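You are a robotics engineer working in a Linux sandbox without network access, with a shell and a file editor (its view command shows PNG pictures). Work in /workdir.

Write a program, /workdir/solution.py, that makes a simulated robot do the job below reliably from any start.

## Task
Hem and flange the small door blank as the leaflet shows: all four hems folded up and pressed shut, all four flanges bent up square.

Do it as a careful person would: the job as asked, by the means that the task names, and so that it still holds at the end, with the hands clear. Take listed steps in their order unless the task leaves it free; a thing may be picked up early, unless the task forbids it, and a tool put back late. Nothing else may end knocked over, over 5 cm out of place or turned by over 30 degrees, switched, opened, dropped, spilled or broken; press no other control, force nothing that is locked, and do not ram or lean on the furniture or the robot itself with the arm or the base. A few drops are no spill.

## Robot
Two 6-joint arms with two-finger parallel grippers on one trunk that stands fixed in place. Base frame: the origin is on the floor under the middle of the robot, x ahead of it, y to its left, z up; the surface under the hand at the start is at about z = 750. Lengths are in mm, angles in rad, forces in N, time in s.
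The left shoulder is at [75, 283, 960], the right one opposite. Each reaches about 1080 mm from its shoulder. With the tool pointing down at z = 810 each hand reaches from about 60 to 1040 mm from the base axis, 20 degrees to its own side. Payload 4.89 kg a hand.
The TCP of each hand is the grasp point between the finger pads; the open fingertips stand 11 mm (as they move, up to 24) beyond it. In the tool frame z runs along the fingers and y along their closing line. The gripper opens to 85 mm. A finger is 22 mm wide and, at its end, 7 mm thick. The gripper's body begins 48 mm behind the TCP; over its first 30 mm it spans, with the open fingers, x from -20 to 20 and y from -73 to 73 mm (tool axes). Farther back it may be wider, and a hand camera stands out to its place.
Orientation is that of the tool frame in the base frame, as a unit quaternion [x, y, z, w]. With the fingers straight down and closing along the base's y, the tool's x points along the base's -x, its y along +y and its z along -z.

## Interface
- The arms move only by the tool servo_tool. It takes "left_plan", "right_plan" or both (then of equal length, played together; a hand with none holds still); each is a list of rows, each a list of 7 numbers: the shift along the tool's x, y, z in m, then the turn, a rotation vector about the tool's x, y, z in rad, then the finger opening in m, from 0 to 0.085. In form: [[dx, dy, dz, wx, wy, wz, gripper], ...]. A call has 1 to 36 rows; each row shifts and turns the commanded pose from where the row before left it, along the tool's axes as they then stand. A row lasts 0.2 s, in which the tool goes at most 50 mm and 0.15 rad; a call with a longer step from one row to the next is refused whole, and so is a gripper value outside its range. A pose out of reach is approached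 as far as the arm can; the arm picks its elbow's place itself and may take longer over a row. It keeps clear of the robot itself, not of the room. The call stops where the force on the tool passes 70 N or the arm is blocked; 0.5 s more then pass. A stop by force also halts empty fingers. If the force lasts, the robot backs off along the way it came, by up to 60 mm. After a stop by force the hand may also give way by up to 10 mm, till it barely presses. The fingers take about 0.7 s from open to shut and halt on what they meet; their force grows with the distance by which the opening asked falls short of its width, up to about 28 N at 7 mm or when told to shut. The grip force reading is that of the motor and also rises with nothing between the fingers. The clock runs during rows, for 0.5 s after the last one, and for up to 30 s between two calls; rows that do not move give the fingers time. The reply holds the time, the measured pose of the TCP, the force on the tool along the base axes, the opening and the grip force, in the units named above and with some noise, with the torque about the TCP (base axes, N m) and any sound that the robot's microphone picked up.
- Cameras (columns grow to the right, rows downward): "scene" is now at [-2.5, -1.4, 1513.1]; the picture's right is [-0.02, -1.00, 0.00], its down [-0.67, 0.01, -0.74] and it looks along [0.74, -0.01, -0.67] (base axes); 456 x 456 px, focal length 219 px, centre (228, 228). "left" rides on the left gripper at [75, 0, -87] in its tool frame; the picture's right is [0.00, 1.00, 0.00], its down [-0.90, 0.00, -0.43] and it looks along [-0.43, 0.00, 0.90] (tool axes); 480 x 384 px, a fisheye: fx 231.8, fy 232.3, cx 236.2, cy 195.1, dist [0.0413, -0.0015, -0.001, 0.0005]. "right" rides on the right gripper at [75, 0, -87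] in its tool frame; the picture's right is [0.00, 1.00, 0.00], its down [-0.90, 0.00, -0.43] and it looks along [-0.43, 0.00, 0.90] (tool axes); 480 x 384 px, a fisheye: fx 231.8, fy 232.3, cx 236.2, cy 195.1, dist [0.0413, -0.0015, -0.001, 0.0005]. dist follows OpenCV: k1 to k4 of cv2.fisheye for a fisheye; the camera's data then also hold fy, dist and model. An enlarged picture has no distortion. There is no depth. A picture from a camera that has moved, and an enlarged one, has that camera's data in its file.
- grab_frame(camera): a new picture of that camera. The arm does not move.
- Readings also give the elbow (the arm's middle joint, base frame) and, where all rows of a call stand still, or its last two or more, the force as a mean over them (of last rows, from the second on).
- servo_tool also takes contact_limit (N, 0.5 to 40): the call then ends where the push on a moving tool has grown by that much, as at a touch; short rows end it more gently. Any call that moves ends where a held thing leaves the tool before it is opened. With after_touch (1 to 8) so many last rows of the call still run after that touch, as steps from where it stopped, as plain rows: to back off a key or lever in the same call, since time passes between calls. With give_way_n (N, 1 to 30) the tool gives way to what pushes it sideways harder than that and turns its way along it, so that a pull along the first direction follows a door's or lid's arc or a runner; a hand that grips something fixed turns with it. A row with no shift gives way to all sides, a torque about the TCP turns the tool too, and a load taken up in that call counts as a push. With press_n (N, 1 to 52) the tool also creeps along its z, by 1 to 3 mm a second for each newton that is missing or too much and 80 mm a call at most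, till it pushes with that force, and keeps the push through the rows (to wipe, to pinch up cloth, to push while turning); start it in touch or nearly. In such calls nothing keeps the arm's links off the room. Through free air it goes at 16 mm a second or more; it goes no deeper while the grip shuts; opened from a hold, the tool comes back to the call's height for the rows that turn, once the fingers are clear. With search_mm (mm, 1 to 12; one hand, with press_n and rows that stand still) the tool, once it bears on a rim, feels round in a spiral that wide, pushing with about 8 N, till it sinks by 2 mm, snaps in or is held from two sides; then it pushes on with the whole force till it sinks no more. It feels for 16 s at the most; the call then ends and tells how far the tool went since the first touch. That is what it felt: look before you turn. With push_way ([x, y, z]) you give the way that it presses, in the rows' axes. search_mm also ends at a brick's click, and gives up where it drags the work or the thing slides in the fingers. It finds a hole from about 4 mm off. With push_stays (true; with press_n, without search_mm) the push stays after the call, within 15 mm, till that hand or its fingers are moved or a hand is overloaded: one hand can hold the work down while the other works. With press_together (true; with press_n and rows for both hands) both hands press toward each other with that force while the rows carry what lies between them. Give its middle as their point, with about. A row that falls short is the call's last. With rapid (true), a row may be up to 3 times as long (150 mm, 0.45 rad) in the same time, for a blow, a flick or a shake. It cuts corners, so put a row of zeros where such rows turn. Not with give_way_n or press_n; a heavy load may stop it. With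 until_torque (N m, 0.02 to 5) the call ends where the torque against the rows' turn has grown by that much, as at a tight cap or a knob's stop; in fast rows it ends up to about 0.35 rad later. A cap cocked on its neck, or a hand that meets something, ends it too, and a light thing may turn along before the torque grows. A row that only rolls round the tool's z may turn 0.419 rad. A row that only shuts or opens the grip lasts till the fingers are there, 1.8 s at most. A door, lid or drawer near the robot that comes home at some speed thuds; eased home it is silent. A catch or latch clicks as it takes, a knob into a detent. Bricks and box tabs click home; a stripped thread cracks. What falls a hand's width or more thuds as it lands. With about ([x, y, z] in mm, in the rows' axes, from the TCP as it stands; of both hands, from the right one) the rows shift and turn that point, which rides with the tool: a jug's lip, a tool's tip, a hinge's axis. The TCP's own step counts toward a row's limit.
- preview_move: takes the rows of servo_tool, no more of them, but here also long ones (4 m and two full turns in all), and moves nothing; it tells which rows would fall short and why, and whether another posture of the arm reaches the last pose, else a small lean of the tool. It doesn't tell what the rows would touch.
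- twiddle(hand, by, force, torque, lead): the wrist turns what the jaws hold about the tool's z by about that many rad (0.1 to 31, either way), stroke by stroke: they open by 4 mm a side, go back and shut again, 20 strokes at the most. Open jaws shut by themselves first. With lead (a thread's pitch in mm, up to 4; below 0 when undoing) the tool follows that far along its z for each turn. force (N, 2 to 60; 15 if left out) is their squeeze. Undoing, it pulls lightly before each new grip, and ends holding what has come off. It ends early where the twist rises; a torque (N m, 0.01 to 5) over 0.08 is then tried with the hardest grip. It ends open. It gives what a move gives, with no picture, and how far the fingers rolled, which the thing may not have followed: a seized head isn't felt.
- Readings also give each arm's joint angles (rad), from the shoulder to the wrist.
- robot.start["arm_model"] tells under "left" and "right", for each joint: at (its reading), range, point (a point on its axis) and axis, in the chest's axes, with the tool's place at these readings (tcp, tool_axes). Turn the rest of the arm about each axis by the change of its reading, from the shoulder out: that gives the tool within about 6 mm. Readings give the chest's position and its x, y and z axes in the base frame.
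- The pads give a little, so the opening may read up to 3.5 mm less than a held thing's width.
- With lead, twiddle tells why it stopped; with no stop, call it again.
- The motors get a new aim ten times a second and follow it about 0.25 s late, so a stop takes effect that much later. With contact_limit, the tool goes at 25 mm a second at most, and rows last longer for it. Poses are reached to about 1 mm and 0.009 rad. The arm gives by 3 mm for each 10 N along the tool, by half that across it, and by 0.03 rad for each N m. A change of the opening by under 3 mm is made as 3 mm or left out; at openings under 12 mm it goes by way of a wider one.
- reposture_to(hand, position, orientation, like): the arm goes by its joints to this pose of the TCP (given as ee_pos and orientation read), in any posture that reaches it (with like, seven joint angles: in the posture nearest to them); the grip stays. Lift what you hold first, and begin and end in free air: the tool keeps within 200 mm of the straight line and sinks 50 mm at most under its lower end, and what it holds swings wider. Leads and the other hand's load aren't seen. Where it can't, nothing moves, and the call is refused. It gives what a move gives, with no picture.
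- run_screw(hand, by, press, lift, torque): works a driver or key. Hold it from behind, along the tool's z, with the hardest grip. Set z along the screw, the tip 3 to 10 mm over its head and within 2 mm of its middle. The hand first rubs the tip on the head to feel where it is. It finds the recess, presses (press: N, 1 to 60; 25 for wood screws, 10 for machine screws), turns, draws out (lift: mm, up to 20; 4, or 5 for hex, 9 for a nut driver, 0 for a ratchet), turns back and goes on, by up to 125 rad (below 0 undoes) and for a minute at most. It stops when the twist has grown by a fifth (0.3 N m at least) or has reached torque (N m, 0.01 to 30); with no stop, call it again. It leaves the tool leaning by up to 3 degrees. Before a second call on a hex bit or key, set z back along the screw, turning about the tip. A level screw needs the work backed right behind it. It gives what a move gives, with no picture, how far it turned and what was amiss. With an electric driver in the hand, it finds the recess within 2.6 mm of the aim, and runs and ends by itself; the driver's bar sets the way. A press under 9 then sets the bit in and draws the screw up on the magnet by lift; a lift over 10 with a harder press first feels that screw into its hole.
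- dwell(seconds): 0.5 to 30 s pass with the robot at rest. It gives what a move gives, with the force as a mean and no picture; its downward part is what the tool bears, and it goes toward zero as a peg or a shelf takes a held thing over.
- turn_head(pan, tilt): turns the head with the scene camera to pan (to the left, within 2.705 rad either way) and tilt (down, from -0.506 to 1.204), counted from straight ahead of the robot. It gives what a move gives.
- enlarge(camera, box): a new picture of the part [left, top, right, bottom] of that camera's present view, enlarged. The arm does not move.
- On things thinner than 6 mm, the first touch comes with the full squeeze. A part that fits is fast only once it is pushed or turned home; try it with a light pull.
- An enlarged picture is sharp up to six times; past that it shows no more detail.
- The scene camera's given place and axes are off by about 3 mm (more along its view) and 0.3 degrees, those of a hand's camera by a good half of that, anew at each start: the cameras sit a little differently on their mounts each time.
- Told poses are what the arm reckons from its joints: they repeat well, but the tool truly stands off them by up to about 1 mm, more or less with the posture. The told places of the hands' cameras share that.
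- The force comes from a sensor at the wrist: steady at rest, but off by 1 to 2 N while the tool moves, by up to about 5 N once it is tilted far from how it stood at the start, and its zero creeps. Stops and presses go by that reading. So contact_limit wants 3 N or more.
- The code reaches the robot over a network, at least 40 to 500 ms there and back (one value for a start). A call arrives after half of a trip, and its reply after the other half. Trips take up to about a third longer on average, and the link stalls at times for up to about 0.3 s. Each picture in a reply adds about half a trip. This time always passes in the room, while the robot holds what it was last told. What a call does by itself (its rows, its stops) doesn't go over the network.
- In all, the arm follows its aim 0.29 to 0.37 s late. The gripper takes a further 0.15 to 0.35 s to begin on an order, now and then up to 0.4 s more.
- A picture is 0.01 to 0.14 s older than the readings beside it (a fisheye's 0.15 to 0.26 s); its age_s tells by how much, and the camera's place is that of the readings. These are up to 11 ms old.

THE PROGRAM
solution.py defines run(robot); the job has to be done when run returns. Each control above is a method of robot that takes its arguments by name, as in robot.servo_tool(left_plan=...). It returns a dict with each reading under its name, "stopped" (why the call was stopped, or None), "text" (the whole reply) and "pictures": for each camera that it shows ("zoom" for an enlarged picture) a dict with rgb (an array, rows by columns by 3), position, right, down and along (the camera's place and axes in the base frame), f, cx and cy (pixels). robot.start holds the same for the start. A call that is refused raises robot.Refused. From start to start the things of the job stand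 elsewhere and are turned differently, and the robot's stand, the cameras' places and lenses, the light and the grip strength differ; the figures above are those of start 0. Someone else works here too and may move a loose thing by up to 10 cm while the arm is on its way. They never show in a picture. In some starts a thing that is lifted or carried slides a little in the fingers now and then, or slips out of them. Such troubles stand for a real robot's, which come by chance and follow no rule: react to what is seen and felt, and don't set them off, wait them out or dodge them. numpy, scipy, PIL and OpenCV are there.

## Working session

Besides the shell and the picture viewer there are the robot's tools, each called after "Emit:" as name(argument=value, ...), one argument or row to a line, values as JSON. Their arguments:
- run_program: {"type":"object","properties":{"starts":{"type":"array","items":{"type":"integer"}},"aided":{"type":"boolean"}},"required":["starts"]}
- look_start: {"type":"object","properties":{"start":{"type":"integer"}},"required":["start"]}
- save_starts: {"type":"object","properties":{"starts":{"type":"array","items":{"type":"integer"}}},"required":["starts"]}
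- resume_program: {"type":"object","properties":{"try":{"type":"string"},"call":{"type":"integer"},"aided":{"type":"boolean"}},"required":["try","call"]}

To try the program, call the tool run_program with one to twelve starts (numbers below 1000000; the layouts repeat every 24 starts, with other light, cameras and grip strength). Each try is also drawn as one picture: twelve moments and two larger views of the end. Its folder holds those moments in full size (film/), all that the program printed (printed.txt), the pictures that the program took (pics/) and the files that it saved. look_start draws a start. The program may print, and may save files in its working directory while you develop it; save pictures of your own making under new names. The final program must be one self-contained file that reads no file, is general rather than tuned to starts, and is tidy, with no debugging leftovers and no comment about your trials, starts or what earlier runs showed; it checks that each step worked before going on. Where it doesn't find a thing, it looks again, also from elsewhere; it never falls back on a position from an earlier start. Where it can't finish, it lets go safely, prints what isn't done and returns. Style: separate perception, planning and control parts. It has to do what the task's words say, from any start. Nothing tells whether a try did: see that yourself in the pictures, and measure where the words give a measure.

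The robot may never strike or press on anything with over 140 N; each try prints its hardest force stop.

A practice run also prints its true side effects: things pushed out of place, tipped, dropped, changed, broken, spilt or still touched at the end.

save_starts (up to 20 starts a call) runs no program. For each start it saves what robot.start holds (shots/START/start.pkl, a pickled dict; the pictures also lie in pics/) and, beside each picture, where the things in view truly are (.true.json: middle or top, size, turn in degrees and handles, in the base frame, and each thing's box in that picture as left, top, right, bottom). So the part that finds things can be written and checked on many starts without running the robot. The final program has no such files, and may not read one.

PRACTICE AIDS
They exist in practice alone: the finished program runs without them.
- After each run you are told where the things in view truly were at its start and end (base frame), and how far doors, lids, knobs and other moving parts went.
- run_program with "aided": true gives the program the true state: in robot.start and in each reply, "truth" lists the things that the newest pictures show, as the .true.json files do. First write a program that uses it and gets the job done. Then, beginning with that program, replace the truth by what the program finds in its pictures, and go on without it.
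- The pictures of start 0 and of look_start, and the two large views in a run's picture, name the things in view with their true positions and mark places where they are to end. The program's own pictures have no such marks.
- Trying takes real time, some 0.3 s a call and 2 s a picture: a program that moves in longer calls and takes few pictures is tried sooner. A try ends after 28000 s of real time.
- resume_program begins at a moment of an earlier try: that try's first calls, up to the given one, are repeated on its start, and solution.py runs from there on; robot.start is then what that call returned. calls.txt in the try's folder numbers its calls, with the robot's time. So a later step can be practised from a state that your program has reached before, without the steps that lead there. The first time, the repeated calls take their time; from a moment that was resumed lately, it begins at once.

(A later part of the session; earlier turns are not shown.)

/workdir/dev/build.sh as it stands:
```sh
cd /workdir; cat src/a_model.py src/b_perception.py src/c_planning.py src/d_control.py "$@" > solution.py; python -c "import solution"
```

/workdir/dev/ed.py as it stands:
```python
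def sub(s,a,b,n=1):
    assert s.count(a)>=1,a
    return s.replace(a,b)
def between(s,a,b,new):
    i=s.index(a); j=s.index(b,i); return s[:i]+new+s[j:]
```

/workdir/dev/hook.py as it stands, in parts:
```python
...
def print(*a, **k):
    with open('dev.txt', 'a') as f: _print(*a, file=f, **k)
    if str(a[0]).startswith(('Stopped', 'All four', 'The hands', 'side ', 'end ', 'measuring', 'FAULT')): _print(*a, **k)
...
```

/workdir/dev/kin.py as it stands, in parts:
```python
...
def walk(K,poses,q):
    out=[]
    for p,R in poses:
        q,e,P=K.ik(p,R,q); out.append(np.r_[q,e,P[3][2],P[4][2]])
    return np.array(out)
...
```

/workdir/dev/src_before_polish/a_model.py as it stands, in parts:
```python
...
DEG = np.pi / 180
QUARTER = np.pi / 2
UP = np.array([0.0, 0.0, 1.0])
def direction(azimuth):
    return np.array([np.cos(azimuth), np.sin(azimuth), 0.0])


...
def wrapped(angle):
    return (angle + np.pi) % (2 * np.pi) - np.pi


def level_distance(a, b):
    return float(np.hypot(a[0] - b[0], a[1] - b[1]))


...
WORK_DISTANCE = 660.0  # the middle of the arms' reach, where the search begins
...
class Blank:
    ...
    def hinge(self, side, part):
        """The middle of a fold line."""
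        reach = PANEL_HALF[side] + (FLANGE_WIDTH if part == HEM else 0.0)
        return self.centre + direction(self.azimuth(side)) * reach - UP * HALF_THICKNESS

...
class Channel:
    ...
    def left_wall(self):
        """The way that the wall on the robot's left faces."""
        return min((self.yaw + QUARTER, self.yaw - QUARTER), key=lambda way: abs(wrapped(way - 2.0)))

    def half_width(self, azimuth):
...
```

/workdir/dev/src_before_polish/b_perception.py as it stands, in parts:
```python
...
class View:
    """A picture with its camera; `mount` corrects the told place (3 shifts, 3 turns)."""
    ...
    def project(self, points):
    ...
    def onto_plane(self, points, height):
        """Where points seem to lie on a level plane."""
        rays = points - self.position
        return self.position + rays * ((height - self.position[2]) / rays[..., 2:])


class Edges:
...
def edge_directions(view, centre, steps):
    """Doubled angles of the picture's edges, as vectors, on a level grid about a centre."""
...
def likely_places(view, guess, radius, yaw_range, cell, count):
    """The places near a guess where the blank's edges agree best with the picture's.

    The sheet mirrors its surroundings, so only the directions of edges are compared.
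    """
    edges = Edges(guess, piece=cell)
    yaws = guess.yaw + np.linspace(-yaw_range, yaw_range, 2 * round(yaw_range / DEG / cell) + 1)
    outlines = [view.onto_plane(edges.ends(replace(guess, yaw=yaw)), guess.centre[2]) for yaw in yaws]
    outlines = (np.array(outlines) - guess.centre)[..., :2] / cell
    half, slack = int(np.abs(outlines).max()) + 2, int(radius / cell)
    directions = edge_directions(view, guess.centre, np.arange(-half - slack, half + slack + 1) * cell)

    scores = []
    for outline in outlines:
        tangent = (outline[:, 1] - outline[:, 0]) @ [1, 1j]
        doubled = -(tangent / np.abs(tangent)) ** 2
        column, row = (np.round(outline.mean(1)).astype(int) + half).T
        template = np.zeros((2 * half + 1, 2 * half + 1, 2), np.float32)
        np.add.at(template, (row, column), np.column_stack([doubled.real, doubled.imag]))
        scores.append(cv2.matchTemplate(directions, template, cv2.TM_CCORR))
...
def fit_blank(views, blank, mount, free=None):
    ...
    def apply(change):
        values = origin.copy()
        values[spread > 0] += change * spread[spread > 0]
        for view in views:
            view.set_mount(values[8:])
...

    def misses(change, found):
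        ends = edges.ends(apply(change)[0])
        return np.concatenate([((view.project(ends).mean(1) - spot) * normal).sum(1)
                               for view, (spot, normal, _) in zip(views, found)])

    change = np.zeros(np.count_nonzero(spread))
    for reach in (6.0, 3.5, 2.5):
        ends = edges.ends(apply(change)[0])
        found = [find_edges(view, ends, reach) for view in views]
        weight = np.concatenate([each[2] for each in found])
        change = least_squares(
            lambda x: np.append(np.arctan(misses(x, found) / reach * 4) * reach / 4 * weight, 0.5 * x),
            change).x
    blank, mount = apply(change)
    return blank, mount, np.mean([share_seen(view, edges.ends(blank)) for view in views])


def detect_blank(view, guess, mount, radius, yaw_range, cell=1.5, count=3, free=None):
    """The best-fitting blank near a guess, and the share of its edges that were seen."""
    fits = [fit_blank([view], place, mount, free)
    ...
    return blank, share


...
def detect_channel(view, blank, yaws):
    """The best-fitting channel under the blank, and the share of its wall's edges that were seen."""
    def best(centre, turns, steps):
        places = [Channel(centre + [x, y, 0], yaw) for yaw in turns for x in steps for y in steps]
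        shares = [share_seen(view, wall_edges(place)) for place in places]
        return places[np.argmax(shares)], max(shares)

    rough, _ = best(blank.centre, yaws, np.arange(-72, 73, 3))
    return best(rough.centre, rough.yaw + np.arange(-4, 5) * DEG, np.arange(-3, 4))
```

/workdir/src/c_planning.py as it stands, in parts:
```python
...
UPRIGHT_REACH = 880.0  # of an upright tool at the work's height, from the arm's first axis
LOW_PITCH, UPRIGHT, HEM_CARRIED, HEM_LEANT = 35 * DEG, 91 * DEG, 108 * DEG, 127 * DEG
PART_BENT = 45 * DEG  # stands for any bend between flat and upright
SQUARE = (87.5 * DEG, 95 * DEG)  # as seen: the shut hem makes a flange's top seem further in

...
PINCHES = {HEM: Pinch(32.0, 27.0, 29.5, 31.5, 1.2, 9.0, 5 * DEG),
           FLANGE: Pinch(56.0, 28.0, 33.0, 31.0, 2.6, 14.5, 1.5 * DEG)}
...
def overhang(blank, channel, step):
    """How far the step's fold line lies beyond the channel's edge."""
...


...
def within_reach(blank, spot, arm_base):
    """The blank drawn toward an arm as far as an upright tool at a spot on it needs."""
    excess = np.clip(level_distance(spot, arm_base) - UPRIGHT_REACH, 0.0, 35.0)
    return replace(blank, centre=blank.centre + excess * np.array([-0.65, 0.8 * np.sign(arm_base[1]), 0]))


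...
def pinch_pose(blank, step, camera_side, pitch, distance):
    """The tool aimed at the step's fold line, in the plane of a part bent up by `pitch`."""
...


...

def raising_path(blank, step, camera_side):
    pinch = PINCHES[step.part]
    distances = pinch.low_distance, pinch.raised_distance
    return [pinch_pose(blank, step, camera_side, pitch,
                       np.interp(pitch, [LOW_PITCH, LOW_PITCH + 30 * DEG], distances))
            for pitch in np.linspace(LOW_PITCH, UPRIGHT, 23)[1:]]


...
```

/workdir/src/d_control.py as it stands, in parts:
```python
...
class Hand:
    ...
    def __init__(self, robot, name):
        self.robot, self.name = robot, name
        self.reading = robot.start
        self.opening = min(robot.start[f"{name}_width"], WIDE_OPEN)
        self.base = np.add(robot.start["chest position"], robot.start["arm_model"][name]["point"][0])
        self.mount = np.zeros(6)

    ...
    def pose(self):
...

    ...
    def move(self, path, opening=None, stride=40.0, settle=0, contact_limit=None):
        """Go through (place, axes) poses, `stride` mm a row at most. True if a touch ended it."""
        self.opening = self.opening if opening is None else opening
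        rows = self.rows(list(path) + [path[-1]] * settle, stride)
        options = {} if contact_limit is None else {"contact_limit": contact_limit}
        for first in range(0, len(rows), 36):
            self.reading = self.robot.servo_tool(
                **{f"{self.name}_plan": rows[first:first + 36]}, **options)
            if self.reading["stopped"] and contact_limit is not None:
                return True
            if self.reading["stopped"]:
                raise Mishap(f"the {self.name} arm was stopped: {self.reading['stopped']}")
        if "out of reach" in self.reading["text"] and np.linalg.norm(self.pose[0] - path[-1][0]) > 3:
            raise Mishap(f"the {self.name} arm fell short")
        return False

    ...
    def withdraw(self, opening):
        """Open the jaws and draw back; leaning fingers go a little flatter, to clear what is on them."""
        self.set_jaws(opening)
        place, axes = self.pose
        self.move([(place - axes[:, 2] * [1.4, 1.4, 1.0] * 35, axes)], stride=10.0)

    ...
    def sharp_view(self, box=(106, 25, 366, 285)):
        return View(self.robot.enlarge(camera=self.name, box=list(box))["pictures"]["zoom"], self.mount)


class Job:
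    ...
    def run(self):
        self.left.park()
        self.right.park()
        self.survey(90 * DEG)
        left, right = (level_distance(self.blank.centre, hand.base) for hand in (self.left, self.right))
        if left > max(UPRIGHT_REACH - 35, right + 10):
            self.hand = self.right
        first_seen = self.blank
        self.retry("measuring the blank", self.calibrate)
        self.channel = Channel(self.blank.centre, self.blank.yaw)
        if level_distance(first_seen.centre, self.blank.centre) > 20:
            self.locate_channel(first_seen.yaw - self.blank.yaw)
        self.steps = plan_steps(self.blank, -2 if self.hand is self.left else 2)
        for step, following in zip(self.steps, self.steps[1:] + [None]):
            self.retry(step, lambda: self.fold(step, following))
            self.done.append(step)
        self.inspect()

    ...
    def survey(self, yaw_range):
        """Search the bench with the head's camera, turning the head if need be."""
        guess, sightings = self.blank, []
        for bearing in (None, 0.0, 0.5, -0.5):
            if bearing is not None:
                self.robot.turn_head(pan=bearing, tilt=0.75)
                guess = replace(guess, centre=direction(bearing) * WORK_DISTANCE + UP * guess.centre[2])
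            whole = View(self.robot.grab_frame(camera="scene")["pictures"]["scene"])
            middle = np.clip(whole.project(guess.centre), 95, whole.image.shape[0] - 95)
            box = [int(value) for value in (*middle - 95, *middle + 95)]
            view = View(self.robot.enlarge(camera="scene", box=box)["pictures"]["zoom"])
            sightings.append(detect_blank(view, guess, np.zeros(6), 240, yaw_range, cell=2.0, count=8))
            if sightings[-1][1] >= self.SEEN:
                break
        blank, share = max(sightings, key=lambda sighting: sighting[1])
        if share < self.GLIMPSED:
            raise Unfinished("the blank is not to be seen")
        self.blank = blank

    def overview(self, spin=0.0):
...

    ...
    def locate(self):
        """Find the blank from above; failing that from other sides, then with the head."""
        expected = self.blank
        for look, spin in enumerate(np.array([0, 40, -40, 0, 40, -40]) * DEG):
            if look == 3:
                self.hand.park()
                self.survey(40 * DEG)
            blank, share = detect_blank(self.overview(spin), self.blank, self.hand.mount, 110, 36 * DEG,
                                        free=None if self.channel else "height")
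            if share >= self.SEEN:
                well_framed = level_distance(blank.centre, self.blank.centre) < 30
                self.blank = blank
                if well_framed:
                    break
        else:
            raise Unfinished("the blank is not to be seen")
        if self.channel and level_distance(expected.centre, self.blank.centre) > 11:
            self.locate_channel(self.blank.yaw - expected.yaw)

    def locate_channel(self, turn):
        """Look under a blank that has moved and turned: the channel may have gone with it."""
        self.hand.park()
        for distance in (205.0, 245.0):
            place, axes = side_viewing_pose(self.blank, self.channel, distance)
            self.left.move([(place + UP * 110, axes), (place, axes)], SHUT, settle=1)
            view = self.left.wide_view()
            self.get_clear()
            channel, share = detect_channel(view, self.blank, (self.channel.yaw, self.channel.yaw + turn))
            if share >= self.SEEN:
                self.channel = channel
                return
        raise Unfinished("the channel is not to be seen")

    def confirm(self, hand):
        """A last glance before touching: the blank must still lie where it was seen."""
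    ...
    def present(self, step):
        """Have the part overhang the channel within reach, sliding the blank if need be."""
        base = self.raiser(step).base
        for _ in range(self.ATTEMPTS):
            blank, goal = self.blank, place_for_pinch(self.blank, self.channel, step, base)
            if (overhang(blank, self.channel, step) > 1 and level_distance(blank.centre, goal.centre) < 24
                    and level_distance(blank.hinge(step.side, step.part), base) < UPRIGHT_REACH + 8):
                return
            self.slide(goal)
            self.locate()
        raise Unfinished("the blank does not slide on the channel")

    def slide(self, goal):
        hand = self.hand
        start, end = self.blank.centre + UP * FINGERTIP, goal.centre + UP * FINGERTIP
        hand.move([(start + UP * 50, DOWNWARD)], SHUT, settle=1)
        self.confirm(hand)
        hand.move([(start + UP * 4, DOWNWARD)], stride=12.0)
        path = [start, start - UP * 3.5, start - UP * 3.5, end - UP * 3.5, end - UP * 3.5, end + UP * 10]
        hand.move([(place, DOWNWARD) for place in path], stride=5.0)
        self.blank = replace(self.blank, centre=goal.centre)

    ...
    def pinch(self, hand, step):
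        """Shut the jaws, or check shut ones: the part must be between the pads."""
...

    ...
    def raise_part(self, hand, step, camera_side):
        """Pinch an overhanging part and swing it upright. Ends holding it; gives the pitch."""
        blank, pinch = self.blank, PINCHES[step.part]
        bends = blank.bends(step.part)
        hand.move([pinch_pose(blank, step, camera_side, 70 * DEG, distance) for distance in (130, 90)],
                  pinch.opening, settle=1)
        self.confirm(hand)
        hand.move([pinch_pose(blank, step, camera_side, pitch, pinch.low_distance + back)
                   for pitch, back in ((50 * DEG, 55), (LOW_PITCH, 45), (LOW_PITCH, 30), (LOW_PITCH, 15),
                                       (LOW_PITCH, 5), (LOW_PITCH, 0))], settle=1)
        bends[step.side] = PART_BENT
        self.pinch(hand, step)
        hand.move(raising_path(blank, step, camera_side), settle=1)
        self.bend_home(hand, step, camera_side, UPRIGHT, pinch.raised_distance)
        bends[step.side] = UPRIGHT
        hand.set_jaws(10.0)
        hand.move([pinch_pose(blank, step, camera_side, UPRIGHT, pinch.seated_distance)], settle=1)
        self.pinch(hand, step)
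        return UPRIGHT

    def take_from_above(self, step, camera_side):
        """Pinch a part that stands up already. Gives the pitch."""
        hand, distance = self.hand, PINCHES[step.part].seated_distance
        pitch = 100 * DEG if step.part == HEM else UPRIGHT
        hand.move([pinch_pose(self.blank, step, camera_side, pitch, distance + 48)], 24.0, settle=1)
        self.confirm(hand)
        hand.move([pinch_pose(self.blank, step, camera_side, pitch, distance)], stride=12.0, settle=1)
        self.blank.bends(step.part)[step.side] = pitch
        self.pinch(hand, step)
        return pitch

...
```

```bash
cd /workdir && cat > dev/e15.py <<'EOF'
import sys; sys.path.insert(0,'dev')
from ed import *
def edit(p, pairs):
    s=open(p).read()
    for a,b in pairs: s=sub(s,a,b)
    open(p,'w').write(s)
edit('src/a_model.py',[
('''        return min((self.yaw + QUARTER, self.yaw - QUARTER), key=lambda way: abs(wrapped(way - 2.0)))
''','''        ways = self.yaw + QUARTER, self.yaw - QUARTER
        return min(ways, key=lambda way: abs(wrapped(way - 2.0)))
''')])
edit('src/b_perception.py',[
('''    outlines = [view.onto_plane(edges.ends(replace(guess, yaw=yaw)), guess.centre[2]) for yaw in yaws]
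    outlines = (np.array(outlines) - guess.centre)[..., :2] / cell
''','''    outlines = np.array([edges.ends(replace(guess, yaw=yaw)) for yaw in yaws])
    outlines = (view.onto_plane(outlines, guess.centre[2]) - guess.centre)[..., :2] / cell
'''),
('''    directions = edge_directions(view, guess.centre, np.arange(-half - slack, half + slack + 1) * cell)
''','''    steps = np.arange(-half - slack, half + slack + 1) * cell
    directions = edge_directions(view, guess.centre, steps)
'''),
('''    def misses(change, found):
        ends = edges.ends(apply(change)[0])
        return np.concatenate([((view.project(ends).mean(1) - spot) * normal).sum(1)
                               for view, (spot, normal, _) in zip(views, found)])
''','''    def residuals(change, found, scale):
        ends = edges.ends(apply(change)[0])
        misses = np.concatenate([((view.project(ends).mean(1) - spot) * normal).sum(1)
                                 for view, (spot, normal, _) in zip(views, found)])
        weights = np.concatenate([weight for _, _, weight in found])
        return np.append(np.arctan(misses / scale) * scale * weights, 0.5 * change)
'''),
('''        weight = np.concatenate([each[2] for each in found])
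        change = least_squares(
            lambda x: np.append(np.arctan(misses(x, found) / reach * 4) * reach / 4 * weight, 0.5 * x),
            change).x
''','''        change = least_squares(residuals, change, args=(found, reach / 4)).x
'''),
('''    """The best-fitting channel under the blank, and the share of its wall's edges that were seen."""''',
 '''    """The best-fitting channel under the blank, and the share of its edges that were seen."""'''),
])
edit('src/c_planning.py',[
("# as seen: the shut hem makes a flange's top seem further in","# the bends, as measured in pictures, at which a flange passes"),
('''    return replace(blank, centre=blank.centre + excess * np.array([-0.65, 0.8 * np.sign(arm_base[1]), 0]))
''','''    toward = np.array([-0.65, 0.8 * np.sign(arm_base[1]), 0.0])
    return replace(blank, centre=blank.centre + excess * toward)
'''),
])
edit('src/d_control.py',[
('''        self.base = np.add(robot.start["chest position"], robot.start["arm_model"][name]["point"][0])
''','''        first_axis = robot.start["arm_model"][name]["point"][0]
        self.base = np.add(robot.start["chest position"], first_axis)
'''),
('''        if "out of reach" in self.reading["text"] and np.linalg.norm(self.pose[0] - path[-1][0]) > 3:
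''','''        shortfall = np.linalg.norm(self.pose[0] - path[-1][0])
        if "out of reach" in self.reading["text"] and shortfall > 3:
'''),
('''        """Open the jaws and draw back; leaning fingers go a little flatter, to clear what is on them."""''',
 '''        """Open the jaws and draw back; leaning fingers go flatter, to clear what is on them."""'''),
('''        return View(self.robot.enlarge(camera=self.name, box=list(box))["pictures"]["zoom"], self.mount)
''','''        reply = self.robot.enlarge(camera=self.name, box=list(box))
        return View(reply["pictures"]["zoom"], self.mount)
'''),
('''                guess = replace(guess, centre=direction(bearing) * WORK_DISTANCE + UP * guess.centre[2])
''','''                ahead = direction(bearing) * WORK_DISTANCE
                guess = replace(guess, centre=ahead + UP * guess.centre[2])
'''),
('''            sightings.append(detect_blank(view, guess, np.zeros(6), 240, yaw_range, cell=2.0, count=8))
''','''            sightings.append(
                detect_blank(view, guess, np.zeros(6), 240, yaw_range, cell=2.0, count=8))
'''),
('''            blank, share = detect_blank(self.overview(spin), self.blank, self.hand.mount, 110, 36 * DEG,
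                                        free=None if self.channel else "height")
''','''            blank, share = detect_blank(self.overview(spin), self.blank, self.hand.mount,
                                        110, 36 * DEG, free=None if self.channel else "height")
'''),
('''            channel, share = detect_channel(view, self.blank, (self.channel.yaw, self.channel.yaw + turn))
''','''            yaws = self.channel.yaw, self.channel.yaw + turn
            channel, share = detect_channel(view, self.blank, yaws)
'''),
('''            if (overhang(blank, self.channel, step) > 1 and level_distance(blank.centre, goal.centre) < 24
                    and level_distance(blank.hinge(step.side, step.part), base) < UPRIGHT_REACH + 8):
''','''            reach = level_distance(blank.hinge(step.side, step.part), base)
            if (overhang(blank, self.channel, step) > 1 and reach < UPRIGHT_REACH + 8
                    and level_distance(blank.centre, goal.centre) < 24):
'''),
('''        hand.move([pinch_pose(blank, step, camera_side, 70 * DEG, distance) for distance in (130, 90)],
                  pinch.opening, settle=1)
        self.confirm(hand)
        hand.move([pinch_pose(blank, step, camera_side, pitch, pinch.low_distance + back)
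                   for pitch, back in ((50 * DEG, 55), (LOW_PITCH, 45), (LOW_PITCH, 30), (LOW_PITCH, 15),
                                       (LOW_PITCH, 5), (LOW_PITCH, 0))], settle=1)
''','''        hand.move([pinch_pose(blank, step, camera_side, 70 * DEG, far) for far in (130, 90)],
                  pinch.opening, settle=1)
        self.confirm(hand)
        hand.move(entering_path(blank, step, camera_side), settle=1)
'''),
('''        hand.move([pinch_pose(self.blank, step, camera_side, pitch, distance)], stride=12.0, settle=1)
''','''        hand.move([pinch_pose(self.blank, step, camera_side, pitch, distance)],
                  stride=12.0, settle=1)
'''),
])
edit('src/c_planning.py',[
('''def raising_path(''','''def entering_path(blank, step, camera_side):
    """Down beside an overhanging part, then in along the fingers till it is between them."""
    stages = [(50 * DEG, 55)] + [(LOW_PITCH, back) for back in (45, 30, 15, 5, 0)]
    return [pinch_pose(blank, step, camera_side, pitch, PINCHES[step.part].low_distance + back)
            for pitch, back in stages]


def raising_path(''')])
EOF
python dev/e15.py && sh dev/build.sh && awk 'length>100{print FILENAME":"FNR": "length}' solution.py
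python - <<'EOF'
import ast,builtins,re
src=open('/workdir/solution.py').read(); t=ast.parse(src)
defs=[n.name for n in ast.walk(t) if isinstance(n,(ast.FunctionDef,ast.ClassDef))]
stores={n.id for n in ast.walk(t) if isinstance(n,ast.Name) and isinstance(n.ctx,ast.Store)}
args={a.arg for n in ast.walk(t) if isinstance(n,ast.arguments) for a in n.args}
loads={n.id for n in ast.walk(t) if isinstance(n,ast.Name) and isinstance(n.ctx,ast.Load)}
attrs={n.attr for n in ast.walk(t) if isinstance(n,ast.Attribute) and isinstance(n.ctx,ast.Load)}
imps={(a.asname or a.name) for n in ast.walk(t) if isinstance(n,(ast.Import,ast.ImportFrom)) for a in n.names}
exc={n.name for n in ast.walk(t) if isinstance(n,ast.ExceptHandler)}
print('unused', (set(defs)|stores|imps)-loads-attrs)
print('undefined', loads-set(defs)-stores-args-imps-exc-set(dir(builtins)))
EOF
cat src/*.py > dev/sol.py; timeout 500 python dev/mock.py | tail -5
```

```text
solution.py:633: 104
solution.py:810: 105
unused {'__str__', '_', '__init__'}
undefined set()
(620, 135, 10) left elbow 1.49..2.48 j6 0.62..2.27 j7 -1.19..2.24 wz 909 {}
(620, -135, -10) left elbow 0.76..2.05 j6 0.61..2.17 j7 -1.17..2.16 wz 906 {}
(715, -110, -8) left elbow 0.51..1.92 j6 0.61..2.08 j7 -1.24..2.07 wz 903 {}
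(770, -40, 5) right elbow 0.59..2.11 j6 0.61..1.92 j7 -1.36..1.89 wz 900 {}
(728, -141, -6) right elbow 0.83..2.26 j6 0.61..2.06 j7 -1.29..2.01 wz 903 {}
```

```bash
cd /workdir && cat > dev/e16.py <<'EOF'
import sys; sys.path.insert(0,'dev')
from ed import *
p='src/d_control.py'; s=open(p).read()
s=sub(s,'''        left, right = (level_distance(self.blank.centre, hand.base) for hand in (self.left, self.right))
        if left > max(UPRIGHT_REACH - 35, right + 10):
''','''        from_left = level_distance(self.blank.centre, self.left.base)
        from_right = level_distance(self.blank.centre, self.right.base)
        if from_left > max(UPRIGHT_REACH - 35, from_right + 10):
''')
s=sub(s,'''        path = [start, start - UP * 3.5, start - UP * 3.5, end - UP * 3.5, end - UP * 3.5, end + UP * 10]
''','''        push = -UP * 3.5
        path = [start, start + push, start + push, end + push, end + push, end + UP * 10]
''')
s=sub(s,'''    def slide(self, goal):
''','''    def slide(self, goal):
        """Drag the blank with shut fingertips on its panel."""
''')
open(p,'w').write(s)
EOF
python dev/e16.py && sh dev/build.sh && awk 'length>100{print FILENAME":"FNR": "length}' solution.py; wc -l solution.py; grep -n -i -E "debug|truth|start [0-9]|trial|open\(" solution.py
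```

```text
977 solution.py
```

Emit:
run_program(
  starts=[28,35],
)

```text
start 28: the program ran to its end; ended at 487 s after 222 calls; force stops 0; side effects: none; picture: runs/027_start28/film.png
truly, at the start (base frame, mm): left side hem of the small door blank middle [738.0, -38.0, 826.0], turned to -0.0 degrees (shut 0.0, open 90.0); left side flange of the small door blank middle [736.0, -60.0, 826.0], turned to -0.0 degrees (shut 0.0, open 90.0); lock end hem of the small door blank middle [611.0, -130.0, 826.0], turned to -0.0 degrees (shut 0.0, open 90.0); lock end flange of the small door blank middle [633.0, -132.0, 826.0], turned to -0.0 degrees (shut 0.0, open 90.0); right side hem of the small door blank middle [718.0, -244.0, 826.0], turned to -0.0 degrees (shut 0.0, open 90.0); right side flange of the small door blank middle [720.0, -223.0, 826.0], turned to -0.0 degrees (shut 0.0, open 90.0); cotton rag middle [820.0, 113.0, 765.0], its own corners [[828.0, 173.0, 751.0], [917.0, 108.0, 755.0], [840.0, 50.0, 761.0], [710.0, 175.0, 751.0]], 36% lying open; small door blank middle [728.0, -141.0, 826.0], turned -96.0 degrees
truly, at the end (base frame, mm): 
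truly, parts that move: left side hem of the small door blank turns from 0 (shut) to 90 (open) degrees: -0 at the start, -0 to 174 on the way, 174 at the end; left side flange of the small door blank turns from 0 (shut) to 90 (open) degrees: -0 at the start, -0.2 to 90.3 on the way, 90.3 at the end; lock end hem of the small door blank turns from 0 (shut) to 90 (open) degrees: -0 at the start, -0 to 174 on the way, 174 at the end; lock end flange of the small door blank turns from 0 (shut) to 90 (open) degrees: -0 at the start, -0.2 to 90.5 on the way, 90.4 at the end; right side hem of the small door blank turns from 0 (shut) to 90 (open) degrees: -0 at the start, -0 to 174 on the way, 174 at the end; right side flange of the small door blank turns from 0 (shut) to 90 (open) degrees: -0 at the start, -0.2 to 90.5 on the way, 90.5 at the end; hinge end flange of the small door blank turns from 0 (shut) to 90 (open) degrees: -0 at the start, -0.2 to 90.2 on the way, 90.1 at the end; hinge end hem of the small door blank turns from 0 (shut) to 90 (open) degrees: -0 at the start, -0 to 174 on the way, 174 at the end
All four hems are shut and all four flanges are square.

start 35: the program ran to its end; ended at 461 s after 207 calls; force stops 0; side effects: none; picture: runs/027_start35/film.png
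truly, at the start (base frame, mm): lock end hem of the small door blank middle [659.0, 144.0, 826.0], turned to -0.0 degrees (shut 0.0, open 90.0); lock end flange of the small door blank middle [680.0, 145.0, 826.0], turned to -0.0 degrees (shut 0.0, open 90.0); left side hem of the small door blank middle [770.0, 254.0, 826.0], turned to -0.0 degrees (shut 0.0, open 90.0); left side flange of the small door blank middle [772.0, 232.0, 826.0], turned to -0.0 degrees (shut 0.0, open 90.0); small door blank middle [776.0, 151.0, 826.0], turned -87.0 degrees; right side hem of the small door blank middle [782.0, 47.0, 826.0], turned to -0.0 degrees (shut 0.0, open 90.0); channel offcut middle [776.0, 151.0, 787.0], turned -87.0 degrees; right side flange of the small door blank middle [781.0, 69.0, 826.0], turned to -0.0 degrees (shut 0.0, open 90.0)
truly, at the end (base frame, mm): 
truly, parts that move: lock end hem of the small door blank turns from 0 (shut) to 90 (open) degrees: -0 at the start, -0 to 174 on the way, 174 at the end; lock end flange of the small door blank turns from 0 (shut) to 90 (open) degrees: -0 at the start, -0.2 to 90 on the way, 90 at the end; left side hem of the small door blank turns from 0 (shut) to 90 (open) degrees: -0 at the start, -0 to 174 on the way, 174 at the end; left side flange of the small door blank turns from 0 (shut) to 90 (open) degrees: -0 at the start, -0 to 90.7 on the way, 90.7 at the end; right side hem of the small door blank turns from 0 (shut) to 90 (open) degrees: -0 at the start, -0 to 174 on the way, 174 at the end; right side flange of the small door blank turns from 0 (shut) to 90 (open) degrees: -0 at the start, -0 to 89.5 on the way, 89.5 at the end; hinge end flange of the small door blank turns from 0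 (shut) to 90 (open) degrees: -0 at the start, -0.1 to 90.1 on the way, 90.1 at the end; hinge end hem of the small door blank turns from 0 (shut) to 90 (open) degrees: -0 at the start, -0 to 174 on the way, 174 at the end
All four hems are shut and all four flanges are square.
```

View /workdir/runs/027_start28/film.png

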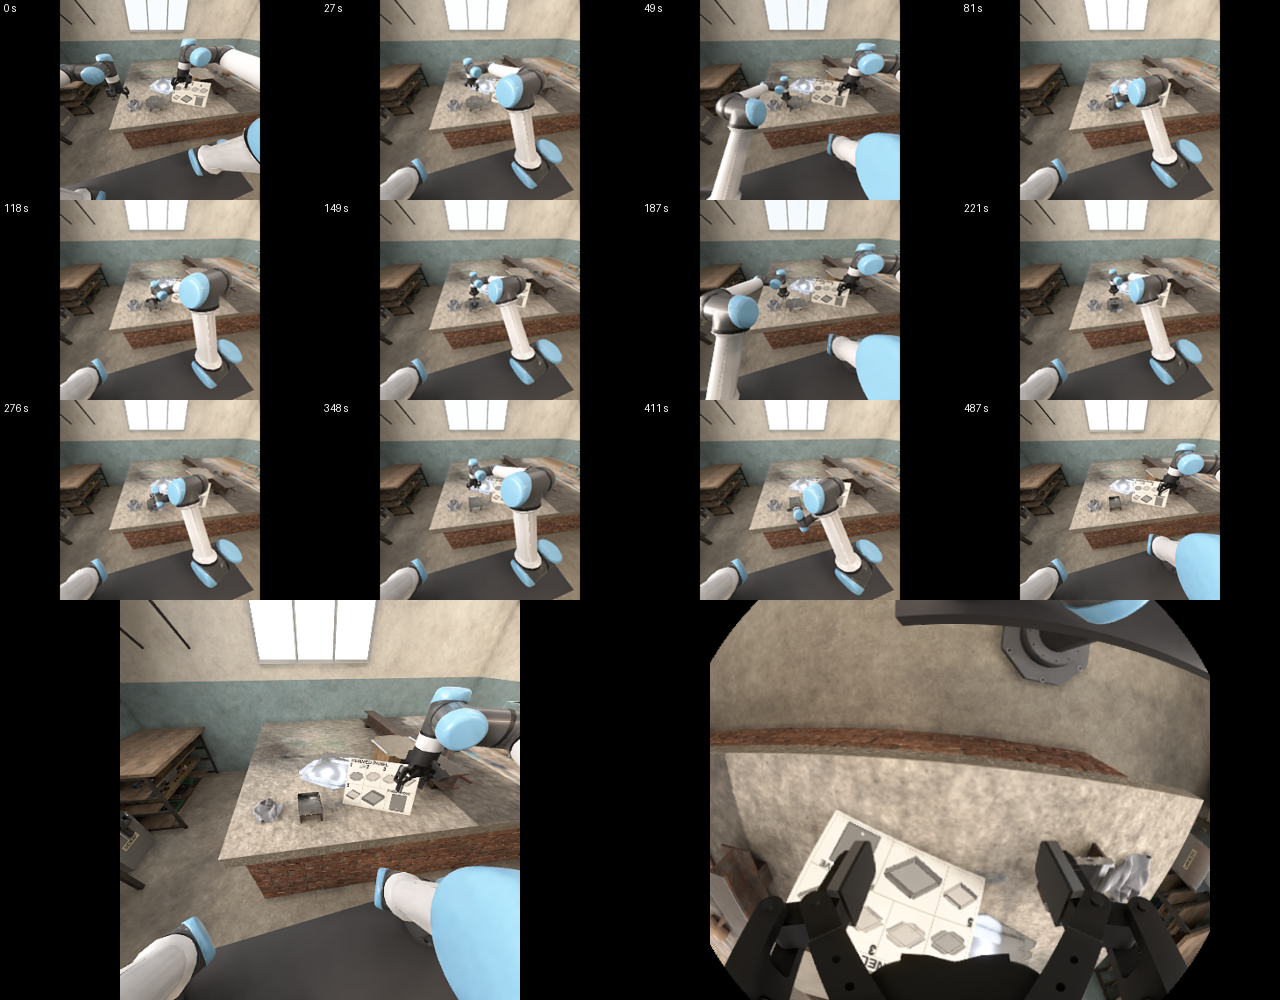

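Emit:
run_program(
  starts=[12,13,14,15,16,17],
)

```text
start 12: the program ran to its end; ended at 426 s after 185 calls; force stops 0; side effects: none; picture: runs/028_start12/film.png
truly, at the start (base frame, mm): right side hem of the small door blank middle [736.0, 29.0, 826.0], turned to -0.0 degrees (shut 0.0, open 90.0); right side flange of the small door blank middle [735.0, 51.0, 826.0], turned to -0.0 degrees (shut 0.0, open 90.0); leaflet middle [846.0, -222.0, 883.0], turned -107.0 degrees; lock end hem of the small door blank middle [615.0, 128.0, 826.0], turned to -0.0 degrees (shut 0.0, open 90.0); lock end flange of the small door blank middle [636.0, 129.0, 826.0], turned to -0.0 degrees (shut 0.0, open 90.0); left side hem of the small door blank middle [728.0, 236.0, 826.0], turned to -0.0 degrees (shut 0.0, open 90.0); left side flange of the small door blank middle [729.0, 214.0, 826.0], turned to -0.0 degrees (shut 0.0, open 90.0); small door blank middle [732.0, 133.0, 826.0], turned -88.0 degrees
truly, at the end (base frame, mm): 
truly, parts that move: right side hem of the small door blank turns from 0 (shut) to 90 (open) degrees: -0 at the start, -0 to 174 on the way, 174 at the end; right side flange of the small door blank turns from 0 (shut) to 90 (open) degrees: -0 at the start, -0.2 to 90.6 on the way, 90.5 at the end; lock end hem of the small door blank turns from 0 (shut) to 90 (open) degrees: -0 at the start, -0 to 174 on the way, 174 at the end; lock end flange of the small door blank turns from 0 (shut) to 90 (open) degrees: -0 at the start, -0.2 to 90.7 on the way, 90.7 at the end; left side hem of the small door blank turns from 0 (shut) to 90 (open) degrees: -0 at the start, -0 to 174 on the way, 174 at the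 end; left side flange of the small door blank turns from 0 (shut) to 90 (open) degrees: -0 at the start, -0.3 to 90.8 on the way, 90.6 at the end; hinge end flange of the small door blank turns from 0 (shut) to 90 (open) degrees: -0 at the start, -0.1 to 90.7 on the way, 90.5 at the end; hinge end hem of the small door blank turns from 0 (shut) to 90 (open) degrees: -0 at the start, -0 to 174 on the way, 174 at the end
All four hems are shut and all four flanges are square.

start 13: the program ran to its end; ended at 377 s after 185 calls; force stops 0; side effects: none; picture: runs/028_start13/film.png
truly, at the start (base frame, mm): lock end hem of the small door blank middle [661.0, 79.0, 826.0], turned to -0.0 degrees (shut 0.0, open 90.0); lock end flange of the small door blank middle [682.0, 81.0, 826.0], turned to -0.0 degrees (shut 0.0, open 90.0); left side hem of the small door blank middle [771.0, 190.0, 826.0], turned to -0.0 degrees (shut 0.0, open 90.0); left side flange of the small door blank middle [772.0, 169.0, 826.0], turned to -0.0 degrees (shut 0.0, open 90.0); right side hem of the small door blank middle [785.0, -16.0, 826.0], turned to -0.0 degrees (shut 0.0, open 90.0); right side flange of the small door blank middle [784.0, 5.0, 826.0], turned to -0.0 degrees (shut 0.0, open 90.0); small door blank middle [778.0, 87.0, 826.0], turned -86.0 degrees
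truly, at the end (base frame, mm): 
truly, parts that move: lock end hem of the small door blank turns from 0 (shut) to 90 (open) degrees: -0 at the start, -0 to 174 on the way, 174 at the end; lock end flange of the small door blank turns from 0 (shut) to 90 (open) degrees: -0 at the start, -0.1 to 90.4 on the way, 90.3 at the end; left side hem of the small door blank turns from 0 (shut) to 90 (open) degrees: -0 at the start, -0 to 174 on the way, 174 at the end; left side flange of the small door blank turns from 0 (shut) to 90 (open) degrees: -0 at the start, -0.1 to 90.5 on the way, 90.5 at the end; right side hem of the small door blank turns from 0 (shut) to 90 (open) degrees: -0 at the start, -0 to 174 on the way, 174 at the end; right side flange of the small door blank turns from 0 (shut) to 90 (open) degrees: -0 at the start, -0.2 to 90.6 on the way, 90.6 at the end; hinge end flange of the small door blank turns from 0 (shut) to 90 (open) degrees: -0 at the start, -0.1 to 90.5 on the way, 90.2 at the end; hinge end hem of the small door blank turns from 0 (shut) to 90 (open) degrees: -0 at the start, -0 to 174 on the way, 174 at the end
All four hems are shut and all four flanges are square.

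start 14: the program ran to its end; ended at 393 s after 185 calls; force stops 0; side effects: none; picture: runs/028_start14/film.png
truly, at the start (base frame, mm): left side hem of the small door blank middle [685.0, 52.0, 826.0], turned to -0.0 degrees (shut 0.0, open 90.0); left side flange of the small door blank middle [686.0, 30.0, 826.0], turned to -0.0 degrees (shut 0.0, open 90.0); cotton rag middle [746.0, 213.0, 765.0], its own corners [[746.0, 273.0, 751.0], [844.0, 221.0, 755.0], [774.0, 153.0, 761.0], [629.0, 259.0, 751.0]], 36% lying open; right side hem of the small door blank middle [693.0, -155.0, 826.0], turned to -0.0 degrees (shut 0.0, open 90.0); right side flange of the small door blank middle [692.0, -133.0, 826.0], turned to -0.0 degrees (shut 0.0, open 90.0); lock end hem of the small door blank middle [572.0, -56.0, 826.0], turned to -0.0 degrees (shut 0.0, open 90.0); lock end flange of the small door blank middle [593.0, -55.0, 826.0], turned to -0.0 degrees (shut 0.0, open 90.0); small door blank middle [689.0, -52.0, 826.0], turned -88.0 degrees; leaflet middle [737.0, -416.0, 883.0], turned -105.0 degrees; channel offcut middle [689.0, -52.0, 787.0], turned -88.0 degrees; hinge end flange of the small door blank middle [785.0, -48.0, 826.0], turned to -0.0 degrees (shut 0.0, open 90.0); hinge end hem of the small door blank middle [806.0, -47.0, 826.0], turned to -0.0 degrees (shut 0.0, open 90.0)
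truly, at the end (base frame, mm): 
truly, parts that move: left side hem of the small door blank turns from 0 (shut) to 90 (open) degrees: -0 at the start, -0 to 174 on the way, 174 at the end; left side flange of the small door blank turns from 0 (shut) to 90 (open) degrees: -0 at the start, -0.2 to 90.4 on the way, 90.4 at the end; right side hem of the small door blank turns from 0 (shut) to 90 (open) degrees: -0 at the start, -0 to 174 on the way, 174 at the end; right side flange of the small door blank turns from 0 (shut) to 90 (open) degrees: -0 at the start, -0.1 to 90.4 on the way, 90.4 at the end; lock end hem of the small door blank turns from 0 (shut) to 90 (open) degrees: -0 at the start, -0 to 174 on the way, 174 at the end; lock end flange of the small door blank turns from 0 (shut) to 90 (open) degrees: -0 at the start, -0.3 to 90.5 on the way, 90.5 at the end; hinge end flange of the small door blank turns from 0 (shut) to 90 (open) degrees: -0 at the start, -0.1 to 90.3 on the way, 90.2 at the end; hinge end hem of the small door blank turns from 0 (shut) to 90 (open) degrees: -0 at the start, -0 to 174 on the way, 174 at the end
All four hems are shut and all four flanges are square.

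start 15: the program ran to its end; ended at 504 s after 243 calls; force stops 0; side effects: none; picture: runs/028_start15/film.png
truly, at the start (base frame, mm): lock end hem of the small door blank middle [685.0, -23.0, 826.0], turned to -0.0 degrees (shut 0.0, open 90.0); lock end flange of the small door blank middle [706.0, -23.0, 826.0], turned to -0.0 degrees (shut 0.0, open 90.0); left side hem of the small door blank middle [799.0, 83.0, 826.0], turned to -0.0 degrees (shut 0.0, open 90.0); right side hem of the small door blank middle [805.0, -123.0, 826.0], turned to -0.0 degrees (shut 0.0, open 90.0); left side flange of the small door blank middle [800.0, 62.0, 826.0], turned to -0.0 degrees (shut 0.0, open 90.0); right side flange of the small door blank middle [804.0, -102.0, 826.0], turned to -0.0 degrees (shut 0.0, open 90.0); leaflet middle [861.0, -493.0, 883.0], turned -105.0 degrees; small door blank middle [802.0, -20.0, 826.0], turned -88.0 degrees; channel offcut middle [802.0, -20.0, 787.0], turned -88.0 degrees
truly, at the end (base frame, mm): 
truly, parts that move: lock end hem of the small door blank turns from 0 (shut) to 90 (open) degrees: -0 at the start, -0 to 174 on the way, 174 at the end; lock end flange of the small door blank turns from 0 (shut) to 90 (open) degrees: -0 at the start, -0.2 to 90.6 on the way, 90.6 at the end; left side hem of the small door blank turns from 0 (shut) to 90 (open) degrees: -0 at the start, -0 to 174 on the way, 174 at the end; right side hem of the small door blank turns from 0 (shut) to 90 (open) degrees: -0 at the start, -0 to 174 on the way, 174 at the end; left side flange of the small door blank turns from 0 (shut) to 90 (open) degrees: -0 at the start, -0.2 to 90.8 on the way, 90.7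 at the end; right side flange of the small door blank turns from 0 (shut) to 90 (open) degrees: -0 at the start, -0.1 to 90.6 on the way, 90.6 at the end; hinge end flange of the small door blank turns from 0 (shut) to 90 (open) degrees: -0 at the start, -0.1 to 90.4 on the way, 90.1 at the end; hinge end hem of the small door blank turns from 0 (shut) to 90 (open) degrees: -0 at the start, -0 to 174 on the way, 174 at the end
All four hems are shut and all four flanges are square.

start 16: the program ran to its end; ended at 398 s after 191 calls; force stops 0; side effects: none; picture: runs/028_start16/film.png
truly, at the start (base frame, mm): right side hem of the small door blank middle [670.0, -111.0, 826.0], turned to -0.0 degrees (shut 0.0, open 90.0); right side flange of the small door blank middle [669.0, -90.0, 826.0], turned to -0.0 degrees (shut 0.0, open 90.0); left side hem of the small door blank middle [665.0, 95.0, 826.0], turned to -0.0 degrees (shut 0.0, open 90.0); lock end hem of the small door blank middle [550.0, -11.0, 826.0], turned to -0.0 degrees (shut 0.0, open 90.0); left side flange of the small door blank middle [665.0, 74.0, 826.0], turned to -0.0 degrees (shut 0.0, open 90.0); lock end flange of the small door blank middle [571.0, -11.0, 826.0], turned to -0.0 degrees (shut 0.0, open 90.0); leaflet middle [773.0, -465.0, 883.0], turned -104.0 degrees; small door blank middle [667.0, -8.0, 826.0], turned -89.0 degrees; channel offcut middle [667.0, -8.0, 787.0], turned -89.0 degrees; cotton rag middle [728.0, 255.0, 765.0], its own corners [[728.0, 316.0, 751.0], [825.0, 262.0, 755.0], [755.0, 195.0, 761.0], [611.0, 303.0, 751.0]], 36% lying open; hinge end flange of the small door blank middle [763.0, -6.0, 826.0], turned to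 -0.0 degrees (shut 0.0, open 90.0); hinge end hem of the small door blank middle [784.0, -5.0, 826.0], turned to -0.0 degrees (shut 0.0, open 90.0)
truly, at the end (base frame, mm): 
truly, parts that move: right side hem of the small door blank turns from 0 (shut) to 90 (open) degrees: -0 at the start, -0 to 174 on the way, 174 at the end; right side flange of the small door blank turns from 0 (shut) to 90 (open) degrees: -0 at the start, -0.1 to 89.6 on the way, 89.6 at the end; left side hem of the small door blank turns from 0 (shut) to 90 (open) degrees: -0 at the start, -0 to 174 on the way, 174 at the end; lock end hem of the small door blank turns from 0 (shut) to 90 (open) degrees: -0 at the start, -0 to 174 on the way, 174 at the end; left side flange of the small door blank turns from 0 (shut) to 90 (open) degrees: -0 at the start, -0 to 90.7 on the way, 90.7 at the end; lock end flange of the small door blank turns from 0 (shut) to 90 (open) degrees: -0 at the start, -0.1 to 89.6 on the way, 89.6 at the end; hinge end flange of the small door blank turns from 0 (shut) to 90 (open) degrees: -0 at the start, -0.1 to 89.9 on the way, 89.9 at the end; hinge end hem of the small door blank turns from 0 (shut) to 90 (open) degrees: -0 at the start, -0 to 174 on the way, 174 at the end
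All four hems are shut and all four flanges are square.

start 17: the program ran to its end; ended at 448 s after 185 calls; force stops 0; side effects: none; picture: runs/028_start17/film.png
truly, at the start (base frame, mm): left side hem of the small door blank middle [728.0, 245.0, 826.0], turned to -0.0 degrees (shut 0.0, open 90.0); left side flange of the small door blank middle [730.0, 223.0, 826.0], turned to -0.0 degrees (shut 0.0, open 90.0); lock end flange of the small door blank middle [643.0, 133.0, 826.0], turned to -0.0 degrees (shut 0.0, open 90.0); lock end hem of the small door blank middle [621.0, 131.0, 826.0], turned to -0.0 degrees (shut 0.0, open 90.0); small door blank middle [738.0, 142.0, 826.0], turned -84.0 degrees; cotton rag middle [779.0, 409.0, 765.0], its own corners [[776.0, 470.0, 751.0], [876.0, 423.0, 755.0], [811.0, 351.0, 761.0], [660.0, 448.0, 751.0]], 36% lying open; channel offcut middle [738.0, 142.0, 787.0], turned -84.0 degrees; hinge end flange of the small door blank middle [833.0, 151.0, 826.0], turned to -0.0 degrees (shut 0.0, open 90.0); hinge end hem of the small door blank middle [855.0, 153.0, 826.0], turned to -0.0 degrees (shut 0.0, open 90.0); right side flange of the small door blank middle [746.0, 61.0, 826.0], turned to -0.0 degrees (shut 0.0, open 90.0); right side hem of the small door blank middle [748.0, 39.0, 826.0], turned to -0.0 degrees (shut 0.0, open 90.0)
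truly, at the end (base frame, mm): 
truly, parts that move: left side hem of the small door blank turns from 0 (shut) to 90 (open) degrees: -0 at the start, -0 to 174 on the way, 174 at the end; left side flange of the small door blank turns from 0 (shut) to 90 (open) degrees: -0 at the start, -0.2 to 90.4 on the way, 90.3 at the end; lock end flange of the small door blank turns from 0 (shut) to 90 (open) degrees: -0 at the start, -0.2 to 90.6 on the way, 90.6 at the end; lock end hem of the small door blank turns from 0 (shut) to 90 (open) degrees: -0 at the start, -0 to 174 on the way, 174 at the end; hinge end flange of the small door blank turns from 0 (shut) to 90 (open) degrees: -0 at the start, -0.2 to 90.6 on the way, 90.3 at the end; hinge end hem of the small door blank turns from 0 (shut) to 90 (open) degrees: -0 at the start, -0 to 174 on the way, 174 at the end; right side flange of the small door blank turns from 0 (shut) to 90 (open) degrees: -0 at the start, -0.1 to 90.5 on the way, 90.5 at the end; right side hem of the small door blank turns from 0 (shut) to 90 (open) degrees: -0 at the start, -0 to 174 on the way, 174 at the end
All four hems are shut and all four flanges are square.
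```

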